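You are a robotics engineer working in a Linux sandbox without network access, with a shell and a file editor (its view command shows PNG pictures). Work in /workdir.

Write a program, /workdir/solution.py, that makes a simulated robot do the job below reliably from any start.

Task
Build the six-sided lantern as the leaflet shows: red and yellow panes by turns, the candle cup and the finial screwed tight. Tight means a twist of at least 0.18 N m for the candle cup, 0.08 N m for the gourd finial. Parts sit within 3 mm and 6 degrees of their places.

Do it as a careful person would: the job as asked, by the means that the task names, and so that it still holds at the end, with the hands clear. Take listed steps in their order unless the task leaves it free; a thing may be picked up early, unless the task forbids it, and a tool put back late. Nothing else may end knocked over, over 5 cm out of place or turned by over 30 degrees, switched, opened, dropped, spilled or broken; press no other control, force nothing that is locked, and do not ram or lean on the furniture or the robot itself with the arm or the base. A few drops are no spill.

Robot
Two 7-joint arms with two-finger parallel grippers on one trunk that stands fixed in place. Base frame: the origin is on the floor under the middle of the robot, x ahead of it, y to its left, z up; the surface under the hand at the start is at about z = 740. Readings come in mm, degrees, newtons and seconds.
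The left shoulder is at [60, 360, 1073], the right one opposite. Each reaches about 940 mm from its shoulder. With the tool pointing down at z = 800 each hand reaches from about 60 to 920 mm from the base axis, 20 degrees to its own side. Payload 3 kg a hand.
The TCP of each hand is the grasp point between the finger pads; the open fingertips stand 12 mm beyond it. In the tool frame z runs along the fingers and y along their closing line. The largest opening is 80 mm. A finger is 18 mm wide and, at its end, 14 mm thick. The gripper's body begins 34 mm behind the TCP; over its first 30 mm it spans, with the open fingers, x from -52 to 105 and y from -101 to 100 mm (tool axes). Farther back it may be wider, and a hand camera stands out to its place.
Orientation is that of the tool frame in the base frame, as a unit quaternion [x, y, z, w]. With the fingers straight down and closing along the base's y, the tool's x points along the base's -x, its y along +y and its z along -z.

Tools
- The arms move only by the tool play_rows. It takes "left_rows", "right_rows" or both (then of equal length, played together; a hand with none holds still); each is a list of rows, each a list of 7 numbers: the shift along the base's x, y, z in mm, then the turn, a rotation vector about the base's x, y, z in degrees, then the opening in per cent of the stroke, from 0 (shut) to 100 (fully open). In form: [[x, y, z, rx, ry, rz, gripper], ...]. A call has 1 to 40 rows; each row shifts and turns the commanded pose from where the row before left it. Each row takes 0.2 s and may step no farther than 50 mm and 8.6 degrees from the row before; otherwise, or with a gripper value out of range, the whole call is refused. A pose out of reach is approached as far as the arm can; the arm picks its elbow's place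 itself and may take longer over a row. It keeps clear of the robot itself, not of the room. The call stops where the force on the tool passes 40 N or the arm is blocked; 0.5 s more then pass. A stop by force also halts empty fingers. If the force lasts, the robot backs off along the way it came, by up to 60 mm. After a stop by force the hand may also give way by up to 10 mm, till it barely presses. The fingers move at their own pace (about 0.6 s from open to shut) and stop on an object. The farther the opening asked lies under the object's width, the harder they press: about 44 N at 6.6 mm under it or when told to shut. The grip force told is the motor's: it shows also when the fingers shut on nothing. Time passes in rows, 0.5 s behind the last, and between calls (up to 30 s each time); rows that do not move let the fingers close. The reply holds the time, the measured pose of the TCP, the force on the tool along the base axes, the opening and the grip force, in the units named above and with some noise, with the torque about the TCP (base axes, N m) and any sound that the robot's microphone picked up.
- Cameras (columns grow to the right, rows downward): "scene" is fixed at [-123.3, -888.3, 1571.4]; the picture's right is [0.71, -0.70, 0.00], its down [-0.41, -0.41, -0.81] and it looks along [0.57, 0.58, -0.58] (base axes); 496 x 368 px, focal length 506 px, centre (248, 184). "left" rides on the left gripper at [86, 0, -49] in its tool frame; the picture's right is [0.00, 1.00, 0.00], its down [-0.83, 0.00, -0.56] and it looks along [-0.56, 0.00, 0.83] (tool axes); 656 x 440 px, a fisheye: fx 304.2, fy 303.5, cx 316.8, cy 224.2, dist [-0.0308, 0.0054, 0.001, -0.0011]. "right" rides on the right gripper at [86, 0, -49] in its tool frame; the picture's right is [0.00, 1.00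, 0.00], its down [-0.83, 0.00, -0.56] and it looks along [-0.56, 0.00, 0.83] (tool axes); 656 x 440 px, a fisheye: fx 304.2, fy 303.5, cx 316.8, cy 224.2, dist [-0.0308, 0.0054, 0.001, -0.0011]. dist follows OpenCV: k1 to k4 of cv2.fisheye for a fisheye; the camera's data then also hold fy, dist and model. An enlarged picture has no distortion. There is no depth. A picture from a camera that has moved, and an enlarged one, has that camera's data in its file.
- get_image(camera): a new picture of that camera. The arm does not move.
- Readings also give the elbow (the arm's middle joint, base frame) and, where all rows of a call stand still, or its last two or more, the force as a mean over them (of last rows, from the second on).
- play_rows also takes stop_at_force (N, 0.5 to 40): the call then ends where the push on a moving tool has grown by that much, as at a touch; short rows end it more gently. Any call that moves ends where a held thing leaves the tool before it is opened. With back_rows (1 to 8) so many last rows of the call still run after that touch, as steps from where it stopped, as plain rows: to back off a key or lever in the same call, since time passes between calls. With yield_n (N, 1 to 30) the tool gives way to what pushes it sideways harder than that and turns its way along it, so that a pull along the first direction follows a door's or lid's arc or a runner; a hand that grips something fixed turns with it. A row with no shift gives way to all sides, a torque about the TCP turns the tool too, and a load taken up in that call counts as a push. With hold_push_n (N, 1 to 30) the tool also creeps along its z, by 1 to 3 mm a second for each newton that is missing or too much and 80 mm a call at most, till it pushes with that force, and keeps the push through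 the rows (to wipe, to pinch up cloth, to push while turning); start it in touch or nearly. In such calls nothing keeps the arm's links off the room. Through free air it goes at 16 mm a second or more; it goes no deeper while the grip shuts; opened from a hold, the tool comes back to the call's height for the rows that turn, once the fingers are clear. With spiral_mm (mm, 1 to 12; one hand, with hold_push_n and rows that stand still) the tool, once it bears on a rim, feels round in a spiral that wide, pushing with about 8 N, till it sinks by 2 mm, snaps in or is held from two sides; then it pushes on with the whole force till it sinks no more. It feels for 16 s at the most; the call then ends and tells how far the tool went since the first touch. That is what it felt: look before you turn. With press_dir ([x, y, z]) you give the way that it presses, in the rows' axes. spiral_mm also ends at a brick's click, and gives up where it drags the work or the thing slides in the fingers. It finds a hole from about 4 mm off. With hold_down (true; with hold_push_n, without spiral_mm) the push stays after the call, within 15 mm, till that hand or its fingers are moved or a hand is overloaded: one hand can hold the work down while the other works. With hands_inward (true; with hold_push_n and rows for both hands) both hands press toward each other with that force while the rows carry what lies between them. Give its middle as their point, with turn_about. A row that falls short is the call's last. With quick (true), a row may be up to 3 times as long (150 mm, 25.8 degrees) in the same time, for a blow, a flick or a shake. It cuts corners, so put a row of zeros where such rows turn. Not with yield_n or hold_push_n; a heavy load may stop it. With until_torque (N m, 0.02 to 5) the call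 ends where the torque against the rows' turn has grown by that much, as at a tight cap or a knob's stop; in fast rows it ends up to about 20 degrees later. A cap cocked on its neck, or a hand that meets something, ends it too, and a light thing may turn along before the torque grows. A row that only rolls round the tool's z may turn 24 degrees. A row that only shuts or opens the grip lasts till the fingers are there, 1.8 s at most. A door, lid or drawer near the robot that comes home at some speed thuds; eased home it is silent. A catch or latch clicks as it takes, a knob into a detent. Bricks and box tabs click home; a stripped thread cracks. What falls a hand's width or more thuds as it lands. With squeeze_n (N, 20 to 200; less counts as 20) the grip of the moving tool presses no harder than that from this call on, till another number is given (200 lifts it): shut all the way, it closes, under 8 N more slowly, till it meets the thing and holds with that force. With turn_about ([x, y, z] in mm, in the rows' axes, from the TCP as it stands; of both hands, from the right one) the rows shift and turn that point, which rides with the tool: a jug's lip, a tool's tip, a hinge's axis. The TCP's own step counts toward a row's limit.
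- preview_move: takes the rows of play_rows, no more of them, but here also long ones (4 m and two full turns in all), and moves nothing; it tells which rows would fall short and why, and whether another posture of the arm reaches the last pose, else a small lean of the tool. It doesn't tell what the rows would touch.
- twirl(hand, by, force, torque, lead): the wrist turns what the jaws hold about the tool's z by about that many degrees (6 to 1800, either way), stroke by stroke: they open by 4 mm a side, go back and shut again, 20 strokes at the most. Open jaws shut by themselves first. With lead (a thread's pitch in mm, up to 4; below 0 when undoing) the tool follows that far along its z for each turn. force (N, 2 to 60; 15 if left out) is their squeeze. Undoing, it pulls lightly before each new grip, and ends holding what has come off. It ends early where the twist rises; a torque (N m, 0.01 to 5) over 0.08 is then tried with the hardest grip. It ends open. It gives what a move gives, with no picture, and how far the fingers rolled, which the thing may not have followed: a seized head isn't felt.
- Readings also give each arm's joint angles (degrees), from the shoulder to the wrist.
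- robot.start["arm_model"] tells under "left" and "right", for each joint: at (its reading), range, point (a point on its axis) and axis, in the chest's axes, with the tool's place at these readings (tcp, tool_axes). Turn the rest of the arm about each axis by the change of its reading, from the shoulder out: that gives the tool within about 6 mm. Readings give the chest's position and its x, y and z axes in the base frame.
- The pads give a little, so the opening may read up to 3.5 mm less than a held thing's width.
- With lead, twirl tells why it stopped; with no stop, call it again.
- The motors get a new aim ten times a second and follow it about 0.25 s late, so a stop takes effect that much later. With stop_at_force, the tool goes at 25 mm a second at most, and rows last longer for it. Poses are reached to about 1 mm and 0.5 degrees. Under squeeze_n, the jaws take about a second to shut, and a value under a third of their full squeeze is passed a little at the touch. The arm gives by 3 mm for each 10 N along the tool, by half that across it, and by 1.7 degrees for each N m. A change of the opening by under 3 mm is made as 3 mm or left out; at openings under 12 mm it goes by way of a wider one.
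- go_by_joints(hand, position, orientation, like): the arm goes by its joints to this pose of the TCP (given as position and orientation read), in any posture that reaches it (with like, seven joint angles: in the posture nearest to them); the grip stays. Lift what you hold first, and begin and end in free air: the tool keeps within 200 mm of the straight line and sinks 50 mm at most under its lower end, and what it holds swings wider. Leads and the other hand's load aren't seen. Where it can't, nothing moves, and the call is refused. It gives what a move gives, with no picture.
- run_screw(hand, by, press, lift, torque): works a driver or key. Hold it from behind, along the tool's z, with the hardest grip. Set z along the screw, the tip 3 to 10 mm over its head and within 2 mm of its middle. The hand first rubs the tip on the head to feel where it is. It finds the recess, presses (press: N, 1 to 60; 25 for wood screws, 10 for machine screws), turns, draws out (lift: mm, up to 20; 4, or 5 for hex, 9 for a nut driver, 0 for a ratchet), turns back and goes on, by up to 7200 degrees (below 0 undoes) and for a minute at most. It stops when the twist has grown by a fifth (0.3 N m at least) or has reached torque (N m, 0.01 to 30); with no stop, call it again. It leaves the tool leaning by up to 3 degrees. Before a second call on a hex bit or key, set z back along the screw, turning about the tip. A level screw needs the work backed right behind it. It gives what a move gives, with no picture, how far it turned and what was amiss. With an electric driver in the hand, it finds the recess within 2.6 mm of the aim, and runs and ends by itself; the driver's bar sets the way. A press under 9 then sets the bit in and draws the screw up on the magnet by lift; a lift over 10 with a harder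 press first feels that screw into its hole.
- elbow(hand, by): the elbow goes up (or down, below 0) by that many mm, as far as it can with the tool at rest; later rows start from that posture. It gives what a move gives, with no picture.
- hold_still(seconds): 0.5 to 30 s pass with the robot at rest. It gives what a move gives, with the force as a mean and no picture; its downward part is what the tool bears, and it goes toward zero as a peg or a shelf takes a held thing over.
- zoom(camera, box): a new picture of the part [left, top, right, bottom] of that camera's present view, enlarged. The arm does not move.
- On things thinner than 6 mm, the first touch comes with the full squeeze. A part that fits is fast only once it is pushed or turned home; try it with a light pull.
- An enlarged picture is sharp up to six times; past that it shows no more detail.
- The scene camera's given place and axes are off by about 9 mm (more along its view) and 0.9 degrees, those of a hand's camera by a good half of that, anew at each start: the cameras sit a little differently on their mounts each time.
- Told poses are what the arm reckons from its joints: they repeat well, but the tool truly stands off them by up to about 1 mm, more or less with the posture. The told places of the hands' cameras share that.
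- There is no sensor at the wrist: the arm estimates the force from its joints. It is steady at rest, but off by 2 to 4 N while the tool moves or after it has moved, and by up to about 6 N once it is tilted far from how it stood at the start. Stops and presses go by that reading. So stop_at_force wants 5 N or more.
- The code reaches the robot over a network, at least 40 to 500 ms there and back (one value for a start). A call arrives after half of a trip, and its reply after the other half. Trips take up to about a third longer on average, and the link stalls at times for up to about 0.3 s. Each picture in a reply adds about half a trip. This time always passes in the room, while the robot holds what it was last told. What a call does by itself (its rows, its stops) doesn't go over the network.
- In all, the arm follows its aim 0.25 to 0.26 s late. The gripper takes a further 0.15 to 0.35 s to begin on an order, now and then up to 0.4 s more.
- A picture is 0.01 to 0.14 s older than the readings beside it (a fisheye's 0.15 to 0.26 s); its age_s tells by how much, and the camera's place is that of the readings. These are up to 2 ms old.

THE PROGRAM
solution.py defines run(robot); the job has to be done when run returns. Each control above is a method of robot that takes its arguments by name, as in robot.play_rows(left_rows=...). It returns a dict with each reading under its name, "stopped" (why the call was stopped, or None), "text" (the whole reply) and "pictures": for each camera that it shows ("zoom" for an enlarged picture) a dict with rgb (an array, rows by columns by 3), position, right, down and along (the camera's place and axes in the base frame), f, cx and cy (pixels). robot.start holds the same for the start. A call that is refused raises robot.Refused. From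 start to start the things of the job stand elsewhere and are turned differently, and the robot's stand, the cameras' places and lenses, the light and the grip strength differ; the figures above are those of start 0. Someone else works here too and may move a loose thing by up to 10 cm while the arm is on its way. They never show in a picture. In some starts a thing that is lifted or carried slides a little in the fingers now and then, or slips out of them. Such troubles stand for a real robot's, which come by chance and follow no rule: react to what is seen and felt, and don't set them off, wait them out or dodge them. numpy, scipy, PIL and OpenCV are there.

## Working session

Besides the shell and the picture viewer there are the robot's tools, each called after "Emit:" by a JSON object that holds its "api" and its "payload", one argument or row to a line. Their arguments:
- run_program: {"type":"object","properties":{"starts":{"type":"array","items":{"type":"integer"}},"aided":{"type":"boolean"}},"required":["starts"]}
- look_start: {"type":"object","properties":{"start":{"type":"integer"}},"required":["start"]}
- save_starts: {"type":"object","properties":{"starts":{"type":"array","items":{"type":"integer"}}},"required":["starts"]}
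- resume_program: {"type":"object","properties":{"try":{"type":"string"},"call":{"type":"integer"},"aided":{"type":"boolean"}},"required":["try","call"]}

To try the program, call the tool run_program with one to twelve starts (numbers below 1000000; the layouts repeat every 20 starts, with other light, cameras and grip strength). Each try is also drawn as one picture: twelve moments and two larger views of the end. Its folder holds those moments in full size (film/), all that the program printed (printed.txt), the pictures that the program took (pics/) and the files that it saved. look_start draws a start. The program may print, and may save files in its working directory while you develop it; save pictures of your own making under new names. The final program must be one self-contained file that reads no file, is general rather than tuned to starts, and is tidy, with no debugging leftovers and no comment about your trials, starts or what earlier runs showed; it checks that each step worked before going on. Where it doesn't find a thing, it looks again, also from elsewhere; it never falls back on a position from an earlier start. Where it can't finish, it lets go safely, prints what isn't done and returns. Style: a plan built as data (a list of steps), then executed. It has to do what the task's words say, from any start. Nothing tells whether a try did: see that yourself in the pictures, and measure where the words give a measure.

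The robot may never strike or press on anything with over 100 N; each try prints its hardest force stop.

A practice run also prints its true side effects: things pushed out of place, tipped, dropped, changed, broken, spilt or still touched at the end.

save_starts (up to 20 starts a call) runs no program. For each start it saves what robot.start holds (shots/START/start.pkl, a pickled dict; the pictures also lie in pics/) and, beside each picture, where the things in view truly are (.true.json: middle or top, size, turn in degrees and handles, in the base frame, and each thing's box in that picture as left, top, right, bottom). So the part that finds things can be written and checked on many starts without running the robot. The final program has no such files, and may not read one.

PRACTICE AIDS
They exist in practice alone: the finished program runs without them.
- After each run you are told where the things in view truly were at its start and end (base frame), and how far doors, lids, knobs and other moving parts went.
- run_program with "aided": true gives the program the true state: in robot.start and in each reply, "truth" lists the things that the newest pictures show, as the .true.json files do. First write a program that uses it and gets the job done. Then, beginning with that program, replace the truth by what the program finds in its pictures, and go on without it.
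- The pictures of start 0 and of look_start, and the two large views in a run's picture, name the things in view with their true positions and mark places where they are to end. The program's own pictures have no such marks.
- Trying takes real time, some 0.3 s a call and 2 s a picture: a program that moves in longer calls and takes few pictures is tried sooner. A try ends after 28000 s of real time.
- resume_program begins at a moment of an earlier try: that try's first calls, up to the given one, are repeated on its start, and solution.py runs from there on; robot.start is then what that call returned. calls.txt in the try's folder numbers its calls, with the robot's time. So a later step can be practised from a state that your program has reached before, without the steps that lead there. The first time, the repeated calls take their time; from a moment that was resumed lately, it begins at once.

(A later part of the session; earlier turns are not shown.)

```bash
cd /workdir && cat dev/layer.py mk.sh dev/brief.sh dev/lg.sh dev/sub.py dev/core.py dev/falsepos.py; ls runs | tail -30
```

```text
# ================= development layer
import time as _time, pickle as _pickle, traceback as _tb
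np.set_printoptions(precision=1, suppress=True, linewidth=200)
_D = dict(t=0, n=0, truth=[], fits=[], depth=0, log=None, job=None, pic=0)
def _log(*a):
    if _D['log'] is None: _D['log'] = open('log.txt', 'w')
    print('%4d %6.1f' % (_D['n'], _D['t']), ' ' * _D['depth'], *a, file=_D['log']); _D['log'].flush()
def _ps(p): return 'None' if p is None else '%s tilt %.1f yaw %.1f' % (origin(p), tilt(p), bearing(p[:3, 0]))
def _truth(thing):
    key = {'red pane': 'red', 'yellow pane': 'yellow', 'candle': 'battery'}.get(thing.kind.name, thing.kind.name)
    c = [t for t in _D['truth'] if key in t['name']]
    if not c or thing.pose is None: return ''
    m = apply(thing.pose, thing.kind.middle); t = min(c, key=lambda t: norm(m - t['centre']))
    return ' | err %s true %s tilt %s yaw %s' % (m - t['centre'], t['centre'], t.get('tilt'), t.get('yaw'))
_call = Arm.call
def _call2(self, control, **k):
    r = _call(self, control, **k); _D['n'] += 1; _D['t'] = r.get('t', _D['t'])
    if r.get('pictures') and 'truth' in r: _D['truth'] = r['truth']
    if control == 'play_rows':
        o = {a: b for a, b in k.items() if not a.endswith('_rows')}
        snd = [l for l in r['text'].split('\n') if 'sound' in l.lower() or 'heard' in l.lower()]
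        if snd or not _D.get('quiet') and (r['stopped'] or o):
            _log('  play', len(k[self.side + '_rows']), o, '->', (r['stopped'] or '').replace('stopped in ','').replace('the force on the tool','force').replace(' hand): the','').replace(' hand):','')[:44], origin(self.pose), 'yaw %.0f' % self.twist(self.pose), 'F', self.read('wrist_force'), 'T', self.read('torque'), 'w', self.opening, *snd)
    if control == 'preview_move' and 'every row is in reach' not in r['text']: _log('  preview', r['text'][:200].replace('\n', ' '))
    return r
Arm.call = _call2
_fit_state = fit_state
def fit_state(shape, views, place, *a, **k):
    f = _fit_state(shape, views, place, *a, **k); _D['fits'].append((f, shape, views, place)); return f
def _overlay(tag, item):
    f, shape, views, place = item; ims = []
    for v, F in zip(views, place(f.state)):
        img = (255 * (v.rgb[:, :, ::-1] / 255.) ** .7).astype('u1').copy()
        try:
            e, s = visible_marks(v, shape, F, v.hand(), 500, "grip" in tag); P = shape.corners[e[:, 0]] * (1 - s) + shape.corners[e[:, 1]] * s
            for u in np.rint(v.project(apply(F, P))).astype(int): img[u[1], u[0]] = (0, 255, 255)
        except Exception: pass
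        ims.append(img)
    H = max(i.shape[0] for i in ims)
    cv2.imwrite('o%04d_%s.jpg' % (_D['n'], tag.replace(' ', '_')), np.hstack([np.pad(i, ((0, H - i.shape[0]), (0, 0), (0, 0))) for i in ims[:3]]))
def _wrap(cls, name, after=None, overlay=False):
    f = getattr(cls, name)
    def g(self, *a, **k):
        desc = ' '.join(x.kind.name if isinstance(x, (Thing, Seat)) else x.side if isinstance(x, Arm) else str(np.round(x)) if isinstance(x, np.ndarray) and x.ndim == 1 else '' for x in a)
        _log('>' + name, desc); _D['depth'] += 1; n0 = len(_D['fits']); c0 = _time.process_time(); r = None
        try:
            r = f(self, *a, **k); return r
        except Trouble as e:
            if not hasattr(e, 'told'): _log('!!', name, e); e.told = 1
            raise
        except Exception as e:
            if not hasattr(e, 'told'): _log('!! CRASH', _tb.format_exc()); e.told = 1
            raise
        finally:
            fits = _D['fits'][n0:]
            if overlay and fits:
                own = [x for x in fits if x[2] is fits[0][2] or x[2][0] is fits[0][2][0]]
                best = own[-1] if name == 'confirm' else max(own, key=lambda x: x[0].support)
                _log('fits', ['%.2f' % x[0].support for x in own][:14], 'state', best[0].state); _overlay(name + '_' + desc[:12].strip('[ '), best)
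            if after:
                try: after(self, r, *a)
                except Exception as e: _log('after?', repr(e))
            if _time.process_time() - c0 > 8 and (overlay or name.startswith('plan')): _log('cpu %.0f' % (_time.process_time() - c0))
            _D['depth'] -= 1
            if _D['depth'] == 0: del _D['fits'][:]
    setattr(cls, name, g)
def _show(self, r, thing, *a): _log('=', thing.kind.name, _ps(thing.pose), _truth(thing))
def _all(self, r, *a):
    for t in self.world.things: _log('=', t.kind.name, _ps(t.pose), _truth(t))
    cv2.imwrite('map.png', (self.world.table * 80 + self.world.clutter * 120 + np.any([covered(t.hull) for t in self.world.standing()], 0) * 50).astype('u1')[::-1, ::-1])
def _grip(self, r):
    p = self.arm.held
    if p: _log('= in hand', origin(inverse(p.local)), difference(np.eye(4), p.local @ turn(y=180))[3:], 'pose', _ps(p.pose), _truth(p))
def _gr(self, g, *a):
    if g: _log('= grasp', g.arm.side, 'tool', origin(g.tool), 'z', g.tool[:3, 2].round(2).tolist(), 'yaw %.0f' % g.arm.twist(g.tool), 'in part', origin(g.frame), 'w', g.width, g.opening, 'merit %.0f' % g.merit)
for _n in ('mount', 'square', 'screw', 'bring_near', 'take', 'insert', 'set_down', 'recover', 'line_up', 'grip'): _wrap(Builder, _n)
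_wrap(Builder, 'plan_grasp', _gr); _wrap(Builder, 'plan_resting')
_wrap(Lookout, 'survey', _all); _wrap(Lookout, 'search', _show); _wrap(Lookout, 'check', _show, True); _wrap(Lookout, 'confirm', _show, True)
def _ms(self, r, part):
    t = Thing(part.kind, r); _log('= seated', _ps(r), 'miss', difference(r, part.pose), _truth(t)); _show(self, r, part.host)
_wrap(Lookout, 'measure_seated', _ms, True)
_wrap(Lookout, 'measure_grip', _grip, True); _wrap(Lookout, 'calibrate', None, True); _wrap(Lookout, 'examine', None, True)
_mt = Arm.mean_torque
def _mt2(self, **k):
    _D['quiet'] = 1; r = _mt(self, **k); _D['quiet'] = 0; _log('mean torque %.2f' % r, origin(self.pose), 'yaw %.0f' % self.twist(self.pose)); return r
Arm.mean_torque = _mt2
_recognise = recognise
def recognise(thing, point, views, world, anyhow=False):
    f = _recognise(thing, point, views, world, anyhow); _log('recognise', thing.kind.name, anyhow, '%.2f' % f.support, _ps(f.pose)); return f
PLAN = [(n, getattr(Builder, a.__name__), *r) for n, a, *r in PLAN]
def _save(builder, tag):
    w = builder.world; ix = lambda h: None if h is None else h.side if isinstance(h, Arm) else w.things.index(h)
    S = [x[2] for x in PLAN if len(x) > 2]
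    st = dict(things=[(t.kind.name, t.local, ix(t.host), S.index(t.seat) if t.seat in S else None, t.last_pose) for t in w.things], maps=(w.table, w.clutter, w.seen),
              arms=[(a.mount, a.calibrated, a.felt, a.asked) for a in builder.arms], arm=builder.arm.side, n=_D['n'])
    _pickle.dump(st, open('state_%s.pkl' % tag, 'wb'))
def _restore(builder, path):
    st = _pickle.load(open(path, 'rb')); w = builder.world; S = [x[2] for x in PLAN if len(x) > 2]
    K = {k.name: k for k in (BASE, HOLDER, LEAFLET, ROOF, RED, YELLOW, PAN, CUP, CANDLE, FINIAL)}; A = {a.side: a for a in builder.arms}
    w.things = [Thing(K[t[0]], t[1]) for t in st['things']]
    for t, (_, _, h, s, l) in zip(w.things, st['things']):
        t.host = None if h is None else A[h] if isinstance(h, str) else w.things[h]; t.seat = None if s is None else S[s]; t.last_pose = l
    w.table, w.clutter, w.seen = st['maps']
    for a, x in zip(builder.arms, st['arms']): a.mount, a.calibrated, a.felt, a.asked = x
    builder.arm = A[st['arm']]; _D['n'] = st['n']
_carry_out = carry_out
def carry_out(builder, name, action, *arguments):
    i = [s[0] for s in PLAN].index(name)
    if i < _FROM: return True
    if i == _FROM and _STATE: _restore(builder, _STATE)
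    if i > _UNTIL: return True
    _log('#### step', i, name); _save(builder, '%02d' % i)
    try: return _carry_out(builder, name, action, *arguments)
    except Exception:
        _log(_tb.format_exc()); raise
_run = run
def run(robot):
    if _STATE:
        r = robot.hold_still(seconds=.5); robot.start.update({k: v for k, v in r.items() if k != 'pictures'})
        robot.start['pictures'] = {s: robot.get_image(camera=s)['pictures'][s] for s in HANDS}; robot.start.setdefault('chest position', [0, 0, 1073])
    _run(robot); _log('end cpu %.0f' % _time.process_time())
#!/bin/bash
# mk.sh [until] [from state.pkl]   development build
cd /workdir
{ cat src/*.py; echo; echo "_UNTIL=${1:-99}; _FROM=${2:-0}; _STATE=None"; 
  if [ -n "$3" ]; then echo "import base64,zlib; open('resume.pkl','wb').write(zlib.decompress(base64.b64decode('$(python -c "import base64,zlib,sys;print(base64.b64encode(zlib.compress(open('$3','rb').read())).decode())")'))); _STATE='resume.pkl'"; fi
  cat dev/layer.py; cat /tmp/extra.py 2>/dev/null; } > solution.py
python -c "exec(open('solution.py').read().replace(\"open('resume.pkl'\",\"open('/tmp/resume.pkl'\"))" && echo built
#!/bin/bash
# brief.sh run : troubles and attempts per start
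cd /workdir
python dev/ins.py $1 | sed 's/[a-z]*:1\b//g; s/  */ /g' > /tmp/ins.txt
for d in runs/$1*; do echo "== $(grep ${d: -11} /tmp/ins.txt | cut -c1-150) | $(tail -1 $d/log.txt | cut -c1-30)"; grep -E '!!' $d/log.txt | sed 's/  */ /g' | cut -c1-120 | head -${N:-8}; done
#!/bin/bash
# lg.sh run from to : compact log between call numbers
awk -v a=$2 -v b=$3 '$1>=a && $1<=b' /workdir/runs/$1*/log.txt | grep -v -e "squeeze_n" -e "'stop_at_force': \(10\|8\)} ->  " -e '>grip' -e '>line_up' -e '>plan_grasp' -e '>measure_grip' | sed "s/ T \[[^]]*\]//; s/'stop_at_force'/saf/; s/'hold_push_n'/push/; s/'until_torque'/ut/; s/  */ /g" | cut -c1-${W:-175}
def sub(p,*pairs):
    p='/workdir/'+p; s=open(p).read()
    for a,b in pairs:
        assert a in s,(p,a)
        s=s.replace(a,b)
    open(p,'w').write(s)
def cut(p,a,b,new):
    p='/workdir/'+p; s=open(p).read(); i=s.index(a); j=s.index(b,i) if b else len(s); open(p,'w').write(s[:i]+new+s[j:])
import pickle,glob,sys,time,json
for f in sorted(glob.glob('/workdir/src/*.py')): exec(compile(open(f).read(),f,'exec'))
np.set_printoptions(precision=3,suppress=True,linewidth=170)
def told(p):
    T=np.eye(4); A=np.c_[p['right'],p['down'],p['along']]; u,_,v=np.linalg.svd(A); T[:3,:3]=u@v; T[:3,3]=p['position']; return T
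NOM=np.eye(4); NOM[:3,:3]=np.array([[0,1,0],[-.8269,0,-.5624],[-.5624,0,.8269]]).T; NOM[:3,3]=[86,0,-48.6]
def mkview(p,corr=np.eye(4),usetool=False):
    C=told(p); tool=C@inverse(NOM)
    if usetool:
        tool=placed(tool,p['tool'][0]); C=tool@NOM
    return View(p,C@corr,tool,p['width'])
def draw(view,shape,pose,others=None,img=None,col=(0,255,255),n=900,g=.7,scale=1):
    if img is None:
        img=(255*(view.rgb[:,:,::-1]/255.)**g).astype('u1').copy()
        if scale!=1: img=cv2.resize(img,None,fx=scale,fy=scale,interpolation=cv2.INTER_CUBIC)
    F=inverse(view.camera)@pose; o=view.hand()+others if others else view.hand()
    e,s=visible_marks(view,shape,F,o,n); P=shape.corners[e[:,0]]*(1-s)+shape.corners[e[:,1]]*s
    for u in view.project(apply(F,P)):
        u=(u+.5)*scale-.5; img[int(round(u[1])),int(round(u[0]))]=col
    return img
def show(ims,cols=3,sc=1,f='/tmp/m.png'):
    H=max(i.shape[0] for i in ims);W=max(i.shape[1] for i in ims); ims=[np.pad(i,((0,H-i.shape[0]),(0,W-i.shape[1]),(0,0))) for i in ims]
    while len(ims)%cols: ims.append(ims[0]*0)
    m=np.vstack([np.hstack(ims[r:r+cols]) for r in range(0,len(ims),cols)])
    if sc!=1: m=cv2.resize(m,None,fx=sc,fy=sc,interpolation=cv2.INTER_AREA)
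    cv2.imwrite(f,m)
def shapefit(make,p0,free,views,place,spread,others=None,iters=5,count=700,reach=8,pspread=2.,x0=None,widths=(3,2,1.5,1.2,1,1),lens=False):
    """joint fit of shape numbers and state; place(x)-> model->camera frames"""
    p=dict(p0); spread=np.array(spread,float); x=np.zeros(len(spread)) if x0 is None else x0.copy(); fr=np.flatnonzero(spread)
    for it in range(iters):
        sh=make(**p); vs=[make(**{**p,k:p[k]+.01}).corners for k in free]
        m=Marks.__new__(Marks); m.views=views; m.parts=[]
        F=[place(x)]+[place(x+.01*np.eye(len(x))[k]) for k in fr]
        for i,v in enumerate(views):
            e,s=visible_marks(v,sh,F[0][i],v.hand()+others if others else v.hand(),count)
            pt=lambda C:C[e[:,0]]*(1-s)+C[e[:,1]]*s
            P=pt(sh.corners); u=v.project(apply(F[0][i],P))
            al=unit(v.project(apply(F[0][i],P+.05*unit(sh.corners[e[:,1]]-sh.corners[e[:,0]])))-u); n=al[:,::-1]*[1,-1]
            J=[v.project(apply(f[i],P)) for f in F[1:]]+[v.project(apply(F[0][i],pt(C))) for C in vs]
            if lens: J+=[v.centre+(u-v.centre)*1.0001,u+[.01,0],u+[0,.01]]
            m.parts.append((u,n,np.stack([((j-u)*n).sum(1)/.01 for j in J],1)))
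        m.slopes=np.vstack([q[2] for q in m.parts]); m.scan(reach)
        sp=np.r_[spread[fr],np.full(len(free),pspread),[1,1,1] if lens else []]
        st,w=m.settle(np.zeros(len(sp)),np.r_[-x[fr],np.zeros(len(sp)-len(fr))],sp,widths)
        x[fr]+=st[:len(fr)]
        for k,d in zip(free,st[len(fr):]): p[k]+=d
        if lens:
            for v in views: v.focal=v.focal*(1+st[-3]/100); v.centre=v.centre+st[-2:]
    r=m.found-m.slopes@st; sd=np.sqrt(np.diag(np.linalg.inv(m.certainty)))
    print('support %.2f rms %.2f'%(w.mean(),np.sqrt((w*r*r).sum()/w.sum())),{k:(round(float(p[k]),2),round(float(d),2)) for k,d in zip(free,sd[len(fr):])})
    return p,x
exec(open('/workdir/dev/held.py').read().split("if __name__")[0])
S=[x[2] for x in PLAN if len(x)>2]; K={k.name:k for k in (BASE,HOLDER,LEAFLET,ROOF,RED,YELLOW,PAN,CUP,CANDLE,FINIAL)}
def world(st):
    w=World(); w.things=[Thing(K[t[0]],t[1]) for t in st['things']]
    for t,(_,_,h,s,l) in zip(w.things,st['things']): t.host=None if h is None or isinstance(h,str) else w.things[h]; t.seat=None if s is None else S[s]
    w.table,w.clutter,w.seen=st['maps']; return w
if __name__=='__main__':
  for run in sys.argv[1:]:
    run='/workdir/runs/'+run; z=pictures(run); out=[]
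    for k in (2,5,6,7,8,9,10,11,12,13):
        if not os.path.exists(run+'/state_%02d.pkl'%k): continue
        st=pickle.load(open(run+'/state_%02d.pkl'%k,'rb')); w=world(st); n=max(c for c in z if c<=st['n']); a=st['arms'][st['arm']=='left']
        p=load(z[n]); tool=told(p)@inverse(LENS); v=View(p,tool,a[0],finger_shapes(40),a[2])
        seat=PLAN[k][2]; part=next(t for t in w.all(seat.kind) if t.seat is None); host=w.the(seat.host); goal=shift(z=seat.thread)@host.pose@seat.frame
        part.put(goal,host,seat); f=refit(part,goal,[v],w,1.0,True); g=refit(part,goal,[v],w,6.0,True)
        out.append('%s %.2f(%.0f,%.0f) %.2f'%(seat.kind.name[:8],f.support,norm(origin(f.pose)-origin(goal)),misalignment(seat.kind,f.pose,goal),g.support))
    print(' | '.join(out))
019_start43
019_start46
019_start47
020_start42
020_start46
020_start47
020_start51
021_start47
022_start51
023_start48
023_start49
023_start52
023_start53
023_start55
023_start56
023_start57
023_start59
024_start53
025_start100
025_start101
025_start102
025_start103
025_start104
025_start105
025_start106
025_start107
025_start108
025_start110
025_start114
025_start118
```

```bash
cd /workdir && W=170 dev/lg.sh 025_start103 290 330 | head -50; echo; W=170 dev/lg.sh 025_start106 330 356 | head -40; echo;  W=170 dev/lg.sh 025_start108 345 384 | head -50; ls runs/025_start105 | head -80
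```

```text
 291 500.4 >check holder
 292 500.4 fits ['0.99'] state [ 3.4 -0.1 -0. 0. 0. 0.2]
 292 500.4 = holder [734.2 21.7 740. ] tilt 0.0 yaw -90.7 | err [ 0.2 -0.3 -0. ] true [734.0, 22.0, 750.0] tilt 0 yaw -91.0
 299 510.8 play 4 {saf: 7} -> [701.4 22.5 857.6] yaw 90 F [-0.4, 1.9, 1.6] w 43.8
 301 514.4 play 5 {saf: 25} -> [700.9 21.8 879.5] yaw 90 F [-0.7, 0.8, -2.5] w 4.8
 301 514.4 >insert red pane
 303 517.0 play 16 {} -> row 8 (right held thing left the tool; the c [592.9 -19.9 898.6] yaw 50 F [0.5, 1.2, -0.8] w 0.0
 303 517.0 !! line_up the red pane slipped out of the fingers
 303 517.0 >recover 
 305 520.6 play 6 {saf: 20} -> [592.6 -19.4 923.9] yaw 50 F [0.1, 0.9, -1.6] w 9.9
 305 520.6 >mount red pane
 305 520.6 >take red pane red pane
 305 520.6 >search red pane
 311 533.8 >examine [616. 108. 744.] 
 315 541.8 recognise red pane False 0.94 [600.9 17.5 743.3] tilt 90.0 yaw 169.9
 315 541.8 fits ['0.76', '0.94', '0.74', '0.94', '0.76', '0.74'] state [ 1. -0.2 0.3 0. 0. 0.2]
 315 541.8 = red pane [600.9 17.5 743.3] tilt 90.0 yaw 169.9 | err [-0.6 0. 0.3] true [612.0, 76.0, 743.0] tilt 90 yaw 170.0
 315 541.8 !! plan_grasp there is no way to take the red pane
 315 541.8 >recover 
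 317 546.6 play 6 {saf: 20} -> [618.4 84.2 916.7] yaw 95 F [-1.1, 0.1, -1.1] w 19.8
 317 546.6 >mount red pane
 317 546.6 >take red pane red pane
 317 546.6 !! plan_grasp there is no way to take the red pane
 317 546.6 >recover 
 319 550.6 play 6 {saf: 20} -> [618.6 83.5 942.4] yaw 95 F [-0.3, 0.7, -2.3] w 30.1
 319 550.6 >mount red pane
 319 550.6 >take red pane red pane
 319 550.6 !! plan_grasp there is no way to take the red pane
 319 550.6 >recover 
 321 554.6 play 6 {saf: 20} -> [618.3 84.2 966.7] yaw 95 F [-0.1, 1.2, -1.5] w 40.0
 321 554.6 >mount red pane
 321 554.6 >take red pane red pane
 321 554.6 !! plan_grasp there is no way to take the red pane
 321 554.6 >recover 
 323 558.7 play 6 {saf: 20} -> [618.3 83.6 992.2] yaw 95 F [0.1, 0.6, -0.7] w 49.9
 323 558.7 >mount red pane
 323 558.7 >take red pane red pane
 323 558.7 !! plan_grasp there is no way to take the red pane
 323 558.7 >recover 
 325 562.8 play 6 {saf: 20} -> [ 618.6 84. 1017.3] yaw 95 F [0.1, -0.2, -0.6] w 60.2
 325 562.8 >mount red pane
 325 562.8 >take red pane red pane
 325 562.8 !! plan_grasp there is no way to take the red pane
 325 562.8 >recover 
 327 566.8 play 6 {saf: 20} -> [ 618.3 83.9 1042.3] yaw 95 F [-0.3, 1.1, -2.0] w 70.1
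 327 566.8 >mount red pane
 327 566.8 >take red pane red pane
 327 566.8 !! plan_grasp there is no way to take the red pane
 327 566.8 >recover 
 329 570.8 play 6 {saf: 20} -> [ 618.5 83.8 1067. ] yaw 95 F [-0.3, 1.9, -1.9] w 80.0

 330 568.1 = grasp right tool [556.5 -4.2 857.1] z [-0.0, 0.0, -1.0] yaw 93 in part [ 0. 0. 112.] w 6 44.05 merit 30
 332 574.0 >check holder
 333 574.0 fits ['0.88'] state [-0.4 0. -1.4 0. 0. 0.1]
 333 574.0 = holder [585.3 69.4 738.6] tilt 0.0 yaw -87.0 | err [-0.7 1.4 -1.4] true [586.0, 68.0, 750.0] tilt 0 yaw -87.0
 336 580.0 play 4 {saf: 7} -> [556. -4.1 856.1] yaw 93 F [1.0, 0.0, 1.2] w 44.1
 338 583.8 play 5 {saf: 25} -> [555.5 -4.6 878.4] yaw 93 F [1.0, -1.0, -1.0] w 6.1
 338 583.8 >insert yellow pane
 340 586.3 play 15 {} -> row 7 (right held thing left the tool; the c [637.8 -27.5 896.8] yaw 127 F [0.6, -0.2, 0.5] w 0.0
 340 586.3 !! line_up the yellow pane slipped out of the fingers
 340 586.3 >recover 
 342 589.7 play 6 {saf: 20} -> [637.4 -27.5 921.2] yaw 127 F [1.2, -0.4, -1.0] w 9.9
 342 589.7 >mount yellow pane
 342 589.7 >take yellow pane yellow pane
 342 589.7 >search yellow pane
 348 602.9 >examine [680. 8. 744.] 
 352 610.9 recognise yellow pane False 0.36 [599.8 -6. 743.6] tilt 90.0 yaw 100.8
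 352 610.9 recognise yellow pane True 0.66 [604.8 -12.3 771.1] tilt 104.2 yaw -76.2
 352 610.9 fits ['0.27', '0.36', '0.36', '0.36', '0.28', '0.29', '0.29', '0.66', '0.48', '0.37', '0.21', '0.49', '0.66', '0.16'] state [ 3. -1. -3.4 -1.2 -1. 3.2]
 352 610.9 = yellow pane [604.8 -12.3 771.1] tilt 104.2 yaw -76.2 | err [ 0.6 0.2 -1.5] true [660.0, 2.0, 758.0] tilt 103 yaw -76.0
 352 610.9 !! plan_grasp there is no way to take the yellow pane
 352 610.9 >recover 
 354 617.0 play 6 {saf: 20} -> [669.6 -14.4 916.9] yaw 66 F [0.0, 1.5, -0.6] w 20.1
 354 617.0 >mount yellow pane
 354 617.0 >take yellow pane yellow pane
 354 617.0 !! plan_grasp there is no way to take the yellow pane
 354 617.0 >recover 
 356 621.1 play 6 {saf: 20} -> [669.5 -14.3 942.6] yaw 66 F [1.0, 1.8, -0.1] w 30.0
 356 621.1 >mount yellow pane
 356 621.1 >take yellow pane yellow pane
 356 621.1 !! plan_grasp there is no way to take the yellow pane
 356 621.1 >recover 

 349 688.1 fits ['0.57', '0.80', '0.80', '0.80', '0.47', '0.53'] state [-6.1 -0.1 -6.3 -0.6 0.3 0.5]
 349 688.1 = in hand [-0.7 13.2 87.8] [-36.9 35.7 -84.1] pose [653.5 262. 841.6] tilt 0.7 yaw 80.5 | err [1.5 1.3 2.1] true [652.0, 260.0, 899.0] tilt 0 yaw -99.0
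 349 688.1 >check holder
 350 688.1 fits ['0.90'] state [-0.1 1.3 -0.6 0. 0. -0.2]
 350 688.1 = holder [674. 186.1 739.4] tilt 0.0 yaw -99.9 | err [ 0. 3.1 -0.6] true [674.0, 183.0, 750.0] tilt 0 yaw -99.0
 353 691.4 fits ['0.77', '0.77', '0.77', '0.77', '0.77', '0.53'] state [-7.2 -0.1 -6.9 0. -0. 0. ]
 353 691.4 = in hand [-0.7 13.2 87.8] [-36.8 35.7 -84. ] pose [653.6 263.1 832.2] tilt 0.4 yaw 79.6 | err [0.9 0.8 1.7] true [653.0, 262.0, 890.0] tilt 1 yaw -100.0
 353 691.4 >check holder
 354 691.4 fits ['0.87'] state [ 0.1 -0.4 -0.6 0. 0. -0. ]
 354 691.4 = holder [674.1 185.8 739.4] tilt 0.0 yaw -99.9 | err [ 0.1 2.8 -0.6] true [674.0, 183.0, 750.0] tilt 0 yaw -99.0
 358 699.1 play 15 {saf: 7} -> row 3 (left force changed by as much as was [642.2 263.4 849.4] yaw -10 F [-1.1, 0.1, -1.4] w 49.7
 362 702.9 fits ['0.77', '0.77', '0.77', '0.77', '0.77', '0.56'] state [-0.1 -0. -0.1 -0.1 0. 0. ]
 362 702.9 = in hand [-0.7 13.2 87.7] [-36.9 35.6 -84. ] pose [654. 262.9 832.6] tilt 0.2 yaw 80.0 | err [1.2 0.8 2.1] true [653.0, 262.0, 890.0] tilt 1 yaw -100.0
 362 702.9 >check holder
 363 702.9 fits ['0.87'] state [-0. 0.1 -0.5 0. 0. 0. ]
 363 702.9 = holder [674.1 185.9 739.5] tilt 0.0 yaw -99.9 | err [ 0.1 2.9 -0.5] true [674.0, 183.0, 750.0] tilt 0 yaw -99.0
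 364 705.9 play 10 {} -> row 5 (left held thing left the tool; the co [639.5 264.1 876.7] yaw -9 F [-0.7, 0.4, -2.4] w 0.0
 364 705.9 !! insert the red pane slipped out of the fingers
 364 705.9 >recover 
 366 709.5 play 6 {saf: 20} -> [639.6 263.9 902.2] yaw -9 F [0.1, 0.2, -2.6] w 10.1
 366 709.5 >mount red pane
 366 709.5 >take red pane red pane
 366 709.5 >search red pane
 366 709.5 >confirm red pane 
 370 718.5 !! confirm the red pane is not at its seat
 370 718.5 fits ['0.81', '0.34', '0.80', '0.24', '0.24'] state [ 1.7 -9.8 -10.6 7.4 -3. 8.9]
 370 718.5 = red pane None 
 376 731.4 >examine [648. 236. 784.] 
 380 738.6 recognise red pane False 0.01 [632.7 158.7 743.1] tilt 90.0 yaw 146.3
 380 738.6 recognise red pane True 0.38 [632.3 157.5 778.6] tilt 92.8 yaw -30.9
 380 738.6 fits ['0.00', '0.00', '0.01', '0.00', '0.00', '0.00', '0.01', '0.31', '0.38', '0.38', '0.24', '0.14', '0.15', '0.21'] state [-3.1 1.4 0.4 2.6 0.8 -1.7]
 380 738.6 = red pane [632.3 157.5 778.6] tilt 92.8 yaw -30.9 | err [-2.7 -0.9 -9.3] true [645.0, 217.0, 785.0] tilt 90 yaw -156.0
 380 738.6 !! plan_grasp there is no way to take the red pane
 380 738.6 >recover 
 382 743.7 play 6 {saf: 20} -> [637.9 257.7 957.5] yaw -67 F [0.6, 0.5, -0.7] w 20.0
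 382 743.7 >mount red pane
 382 743.7 >take red pane red pane
 382 743.7 !! plan_grasp there is no way to take the red pane
 382 743.7 >recover 
 384 747.2 play 6 {saf: 20} -> [638.2 258. 982.1] yaw -67 F [1.7, 1.4, -1.4] w 30.1
 384 747.2 >mount red pane
 384 747.2 >take red pane red pane
 384 747.2 !! plan_grasp there is no way to take the red pane
 384 747.2 >recover 
calls.txt
film
film.png
log.txt
map.png
o0018_calibrate_.jpg
o0021_examine_536._-84._7.jpg
o0023_examine_588._-204..jpg
o0025_examine_564.___4._7.jpg
o0027_examine_576._-336..jpg
o0031_check_drip_pan.jpg
o0039_measure_grip_.jpg
o0040_check_base.jpg
o0049_confirm_drip_pan.jpg
o0053_check_candle_cup.jpg
o0062_measure_grip_.jpg
o0063_check_base.jpg
o0076_confirm_candle_cup.jpg
o0089_check_base.jpg
o0230_confirm_candle_cup.jpg
o0234_check_candle.jpg
o0242_measure_grip_.jpg
o0243_check_base.jpg
o0251_confirm_candle.jpg
o0259_calibrate_.jpg
o0263_check_holder.jpg
o0271_measure_grip_.jpg
o0272_check_base.jpg
o0286_confirm_red_pane.jpg
o0290_check_holder.jpg
o0298_measure_grip_.jpg
o0299_check_base.jpg
o0307_confirm_red_pane.jpg
o0311_check_holder.jpg
o0319_measure_grip_.jpg
o0320_check_base.jpg
o0328_measure_grip_.jpg
o0329_check_base.jpg
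o0344_confirm_red_pane.jpg
o0348_check_holder.jpg
o0356_measure_grip_.jpg
o0357_check_base.jpg
o0367_confirm_yellow_pane.jpg
o0371_check_holder.jpg
o0381_measure_grip_.jpg
o0382_check_base.jpg
o0391_measure_grip_.jpg
o0392_check_base.jpg
o0404_confirm_yellow_pane.jpg
o0408_check_holder.jpg
o0423_measure_grip_.jpg
o0424_check_base.jpg
o0434_confirm_yellow_pane.jpg
o0439_check_roof.jpg
o0448_measure_grip_.jpg
o0449_check_base.jpg
o0457_confirm_roof.jpg
pics
printed.txt
solution.py
state_00.pkl
state_01.pkl
state_02.pkl
state_03.pkl
state_04.pkl
state_05.pkl
state_06.pkl
state_07.pkl
state_08.pkl
state_09.pkl
state_10.pkl
state_11.pkl
state_12.pkl
state_13.pkl
state_16.pkl
```

```bash
cd /workdir && ls runs/025_start103/film | tail -5; python - <<'E'
import cv2,glob,numpy as np
ims=[]
for s,n in ((103,'o0315*'),(106,'o0352*'),(108,'o0380*')):
    f=glob.glob(f'runs/025_start{s}/{n}')[0]; i=cv2.imread(f); ims.append(cv2.resize(i,(1100,int(i.shape[0]*1100/i.shape[1]))))
cv2.imwrite('/tmp/m.png',np.vstack(ims))
E
W=170 dev/lg.sh 025_start105 455 465 | head -20
```

```text
07_242s.png
08_299s.png
09_393s.png
10_488s.png
11_588s.png
 455 672.8 >confirm roof 
 457 674.6 fits ['0.62', '0.78'] state [-0.4 -1.5 -1.9 0. -0.1 0.5]
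 457 674.6 = roof [673.4 41.9 867.9] tilt 0.0 yaw -36.9 | err [ 0.4 0.9 -0.1] true [673.0, 41.0, 900.0] tilt 0 yaw -156.0
 457 674.6 #### step 13 set the finial on the roof
 457 674.6 >mount finial
 457 674.6 >take finial finial
 457 674.6 !! plan_grasp there is no way to take the finial
 457 674.6 >recover 
 459 678.6 play 6 {saf: 20} -> [ 653.4 48.3 1034.7] yaw -21 F [0.7, -0.4, 0.4] w 49.1
 459 678.6 >mount finial
 459 678.6 >take finial finial
 459 678.6 !! plan_grasp there is no way to take the finial
 459 678.6 >recover 
 461 682.5 play 6 {saf: 20} -> [ 653.3 48. 1060. ] yaw -21 F [-0.2, -0.5, -0.7] w 59.0
 461 682.5 >mount finial
 461 682.5 >take finial finial
 461 682.5 !! plan_grasp there is no way to take the finial
 461 682.5 >recover 
 463 686.1 play 6 {saf: 20} -> [ 653.6 48.4 1084.4] yaw -21 F [-0.6, -0.2, 0.5] w 69.1
 463 686.1 >mount finial
```

View /tmp/m.png

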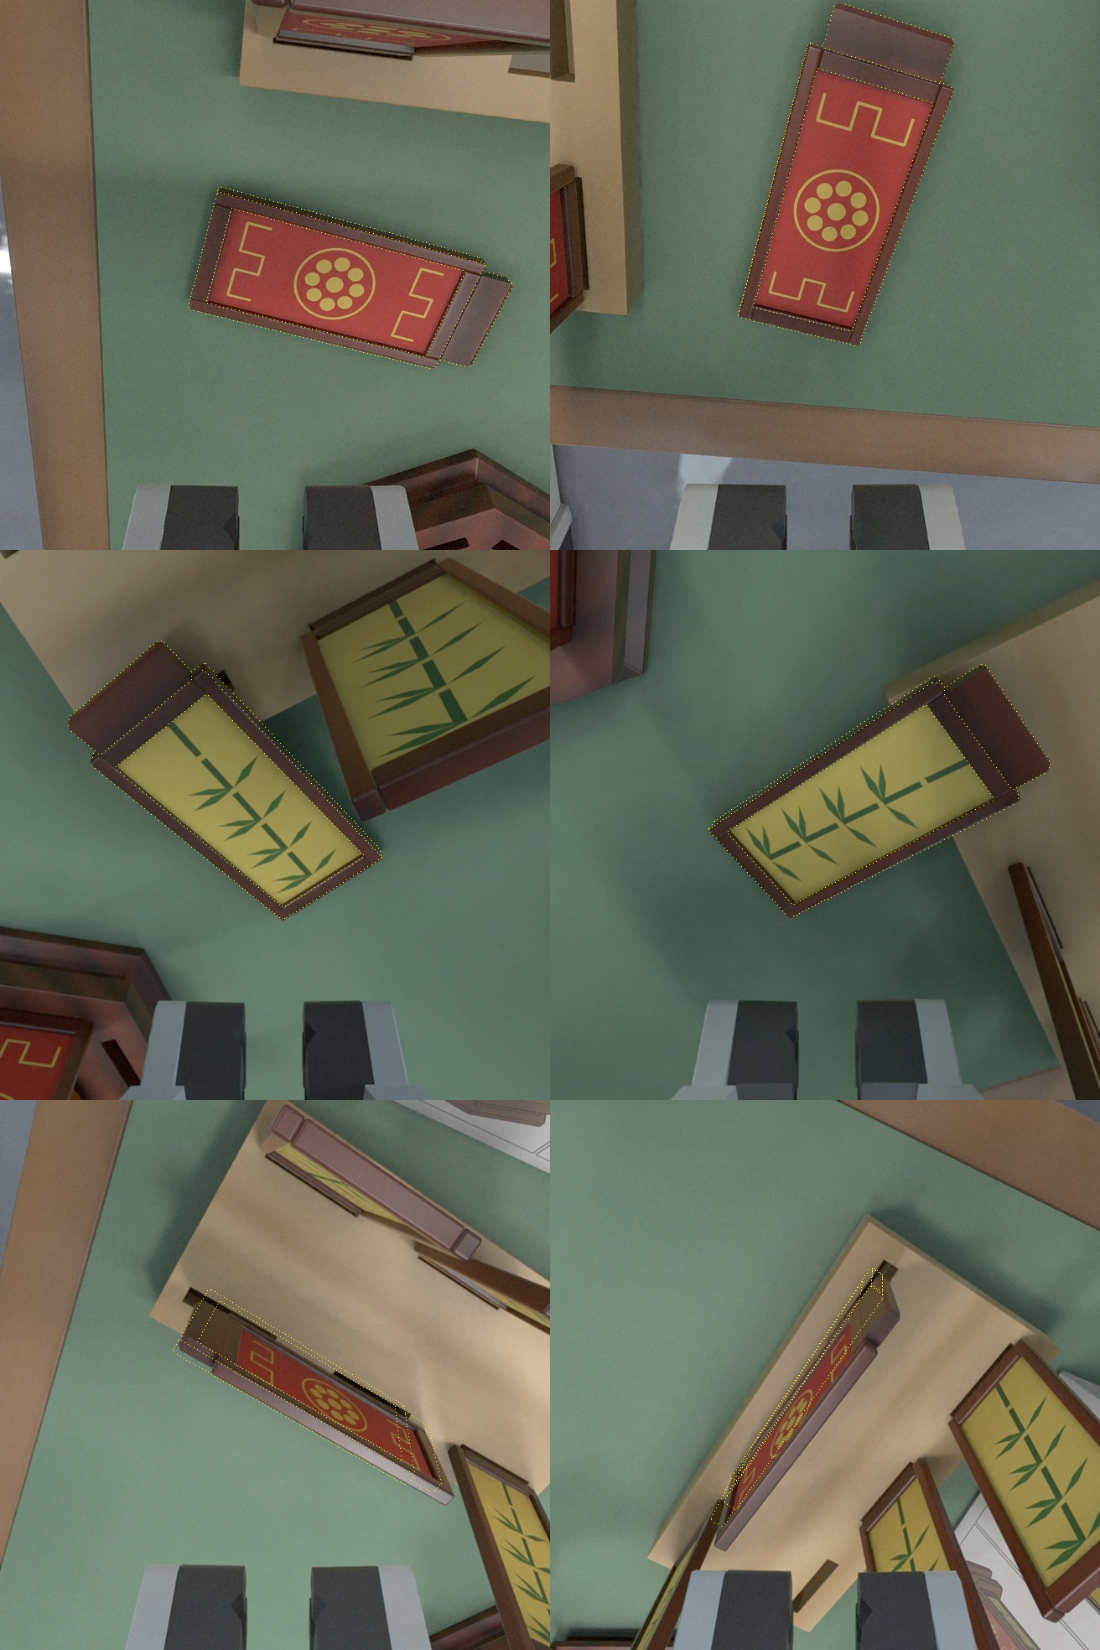

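```bash
cd /workdir && grep -H "slipped" runs/0[12]*/log.txt | sed 's/runs.//; s/.log.txt//; s/  */ /g; s/slipped out of the fingers//' | head -70; cat runs/025_start103/printed.txt | tail -5
```

```text
019_start43: 62 109.1 !! line_up the candle cup 
019_start43: 62 109.1 !! insert the candle cup 
019_start43: 62 109.1 !! mount the candle cup 
023_start48: 232 431.1 !! line_up the red pane 
023_start48: 274 515.6 !! line_up the red pane 
023_start48: 408 767.0 !! line_up the red pane 
023_start48: 607 1054.3 !! line_up the red pane 
023_start49: 366 666.4 !! line_up the finial 
023_start52: 287 498.4 !! line_up the yellow pane 
023_start59: 263 439.4 !! line_up the red pane 
025_start100: 276 423.7 !! take the red pane 
025_start103: 303 517.0 !! line_up the red pane 
025_start106: 340 586.3 !! line_up the yellow pane 
025_start108: 258 515.7 !! line_up the red pane 
025_start108: 364 705.9 !! insert the red pane 
025_start110: 347 566.7 !! take the roof 
stand red pane 1 in its slot: there is no way to take the red pane
stand red pane 1 in its slot: there is no way to take the red pane
stand red pane 1 in its slot: there is no way to take the red pane
stand red pane 1 in its slot: there is no way to take the red pane
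Not done: stand red pane 1 in its slot; stand red pane 2 in its slot; stand red pane 3 in its slot; stand yellow pane 1 in its slot; stand yellow pane 2 in its slot; stand yellow pane 3 in its slot; set the roof on the panes; set the finial on the roof; screw the finial tight; square the roof
```

```bash
cd /workdir && awk '$1>=270 && $1<=277' runs/025_start100/log.txt | sed 's/  */ /g' | cut -c1-220 | head -14; awk '$1>=342 && $1<=348' runs/025_start110/log.txt | sed 's/  */ /g' | cut -c1-220 | head -12; sed -n '275,277p' runs/025_start100/calls.txt | cut -c1-250; W=170 dev/lg.sh 025_start108 318 349 | head -40
```

```text
 270 417.1 >check holder
 271 417.1 fits ['0.93'] state [-0.6 0.4 -1.3 0. 0. -0.1]
 271 417.1 = holder [592.6 35. 738.7] tilt 0.0 yaw -128.2 | err [-0.4 2. -1.3] true [593.0, 33.0, 750.0] tilt 0 yaw -128.0
 271 417.1 >grip 
 272 418.8 play 5 {'stop_at_force': 10} -> [610.1 112.4 877.4] yaw 52 F [0.8, 1.0, -0.1] T [-0.16, 0.01, -0.01] w 44.0
 273 420.6 play 6 {'stop_at_force': 8} -> [611.6 111.8 859.9] yaw 52 F [-1.0, 0.8, 0.4] T [-0.12, -0.14, -0.03] w 44.0
 274 421.9 play 4 {'stop_at_force': 7} -> [611.2 112.5 856.2] yaw 52 F [0.4, 2.2, 1.3] T [-0.25, 0.04, -0.02] w 44.0
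 275 422.9 play 2 {'squeeze_n': 40} -> row 1 (right force passed its limit at 40 N [611.3 112.6 856.3] yaw 52 F [1.3, 0.8, 1.0] T [-0.11, 0.13, -0.07] w 6.0
 276 423.7 play 5 {'stop_at_force': 25} -> row 2 (right held thing left the tool; the c [611.1 112.6 866.1] yaw 52 F [0.8, 1.3, -1.8] T [-0.16, 0.08, -0.1] w 6.0
 276 423.7 !! take the red pane slipped out of the fingers
 276 423.7 >recover 
 342 559.8 fits ['0.77'] state [ 3.3 1.3 -2.7 0. 0. -0.2]
 342 559.8 = roof [ 632.5 -209.2 737.3] tilt 0.0 yaw -8.3 | err [ 0.5 0.8 -2.7] true [632.0, -210.0, 772.0] tilt 0 yaw -68.0
 342 559.8 >grip 
 343 561.9 play 7 {'stop_at_force': 10} -> [ 631.7 -209.5 809.3] yaw -8 F [-1.3, 0.7, 0.3] T [-0.02, -0.02, 0.04] w 54.0
 344 563.7 play 6 {'stop_at_force': 8} -> [ 632.9 -209.4 792.1] yaw -9 F [-0.9, -1.5, -1.2] T [0.1, -0.08, -0.11] w 54.0
 345 565.0 play 4 {'stop_at_force': 7} -> [ 633.2 -209. 789.4] yaw -9 F [-1.2, -1.1, -2.1] T [0.2, 0.01, 0.04] w 54.0
 346 566.0 play 2 {'squeeze_n': 40} -> row 1 (right force passed its limit at 43 N [ 633.6 -209.2 789.1] yaw -9 F [-0.7, -0.8, -1.1] T [0.2, -0.14, -0.08] w 29.2
 347 566.7 play 5 {'stop_at_force': 25} -> row 1 (right held thing left the tool; the c [ 633.4 -209.1 796.5] yaw -8 F [0.8, -1.0, -1.5] T [0.18, 0.02, -0.21] w 29.0
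 347 566.7 !! take the roof slipped out of the fingers
 347 566.7 >recover 
275 422.9 s play_rows
276 423.7 s play_rows
277 425.0 s play_rows
 318 638.2 play 4 {saf: 7} -> [500.1 262.5 755.3] yaw 28 F [-1.0, 0.7, 3.3] w 73.6
 320 642.4 play 5 {saf: 25} -> [499.7 262.5 776.7] yaw 28 F [-0.3, 0.5, 0.6] w 49.7
 320 642.4 >insert red pane
 320 642.4 >set_down 
 320 642.4 >insert red pane
 323 648.6 fits ['0.79', '0.79', '0.79', '0.79', '0.79', '0.65'] state [-0.7 0.6 1. 0.3 0.7 -0.2]
 323 648.6 = in hand [ -0.6 13.6 105.3] [-35.4 36. -84.9] pose [653.5 260.4 832.1] tilt 0.5 yaw 80.5 | err [1. 1.5 2.6] true [653.0, 259.0, 889.0] tilt 1 yaw -100.0
 323 648.6 >check holder
 324 648.6 fits ['0.89'] state [ 0.4 0.6 -0.2 0. 0. 0. ]
 324 648.6 = holder [674.2 183.8 739.8] tilt 0.0 yaw -99.5 | err [ 0.2 2.8 -0.2] true [674.0, 181.0, 750.0] tilt 0 yaw -98.0
 328 657.9 play 15 {saf: 7} -> row 11 (left force changed by as much as was [640.2 261.7 852.9] yaw -10 F [-0.2, -1.4, -2.7] w 49.7
 329 661.0 play 11 {saf: 20} -> [640.3 261.4 844.1] yaw -10 F [0.7, 0.5, 15.2] w 49.7
 334 666.6 fits ['0.60', '0.77', '0.78', '0.78', '0.60', '0.50'] state [-6.3 0.1 -6.1 -0.2 0.5 0.5]
 334 666.6 = in hand [-0.7 13.6 96.5] [-36.1 36.1 -84.4] pose [653.1 261.6 841.1] tilt 0.7 yaw 80.2 | err [1.7 1.3 1.6] true [652.0, 260.0, 899.0] tilt 1 yaw -100.0
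 334 666.6 >check holder
 335 666.6 fits ['0.91'] state [-0.1 1.1 -0.4 0. 0. -0.2]
 335 666.6 = holder [674.1 184.9 739.6] tilt 0.0 yaw -99.7 | err [ 0.1 2.9 -0.4] true [674.0, 182.0, 750.0] tilt 0 yaw -99.0
 338 670.0 fits ['0.79', '0.79', '0.79', '0.79', '0.79', '0.61'] state [-0. -0. 0. -0. 0. -0.]
 338 670.0 = in hand [-0.7 13.6 96.5] [-36.1 36.1 -84.4] pose [652.8 261.4 833.2] tilt 0.3 yaw 80.2 | err [0.8 1. 1.7] true [652.0, 260.0, 891.0] tilt 1 yaw -100.0
 338 670.0 >check holder
 339 670.0 fits ['0.89'] state [ 0.1 -0.1 -0.5 0. 0. -0. ]
 339 670.0 = holder [674.2 184.8 739.5] tilt 0.0 yaw -99.7 | err [ 0.2 2.8 -0.5] true [674.0, 182.0, 750.0] tilt 0 yaw -99.0
 343 679.3 play 15 {saf: 7} -> row 10 (left force changed by as much as was [640.4 262.8 844.3] yaw -9 F [1.7, -0.6, -1.6] w 49.7
 344 682.5 play 12 {saf: 20} -> [640.7 262.1 835.4] yaw -9 F [0.1, -0.3, 15.6] w 49.7
 349 688.1 fits ['0.57', '0.80', '0.80', '0.80', '0.47', '0.53'] state [-6.1 -0.1 -6.3 -0.6 0.3 0.5]
 349 688.1 = in hand [-0.7 13.2 87.8] [-36.9 35.7 -84.1] pose [653.5 262. 841.6] tilt 0.7 yaw 80.5 | err [1.5 1.3 2.1] true [652.0, 260.0, 899.0] tilt 0 yaw -99.0
 349 688.1 >check holder
```

```bash
cd /workdir && for d in runs/01[5-9]* runs/02*; do [ -f $d/log.txt ] && awk -v d=${d#runs/} '/#### step/{s=$5} />search/{printf "%s step%s %s %s %s; ", d, s, $4,$5,$6}' $d/log.txt; done | tr ';' '\n' | sed 's/  */ /g' | uniq -c | tr '\n' ';' | sed 's/  */ /g'
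```

```text
 1 019_start43 step2 candle cup ; 5 019_start43 step3 candle cup ; 1 019_start47 step0 candle ; 1 020_start42 step0 finial ; 16 020_start46 step11 holder ; 1 020_start47 step0 candle ; 2 020_start47 step9 holder ; 8 020_start47 step10 holder ; 1 020_start51 step0 finial ; 8 023_start48 step8 red pane ; 1 023_start49 step13 finial ; 1 023_start52 step9 yellow pane ; 1 023_start53 step0 finial ; 1 023_start56 step9 yellow pane ; 1 023_start59 step7 red pane ; 1 025_start100 step8 red pane ; 1 025_start102 step1 drip pan ; 1 025_start103 step6 red pane ; 2 025_start104 step13 finial ; 1 025_start106 step9 yellow pane ; 1 025_start107 step0 candle ; 1 025_start107 step12 roof ; 1 025_start107 step13 finial ; 1 025_start108 step1 drip pan ; 3 025_start108 step8 red pane ; 1 025_start110 step12 roof ; 1 025_start114 step1 drip pan ; 2 025_start118 step13 finial ; 1 ;
```

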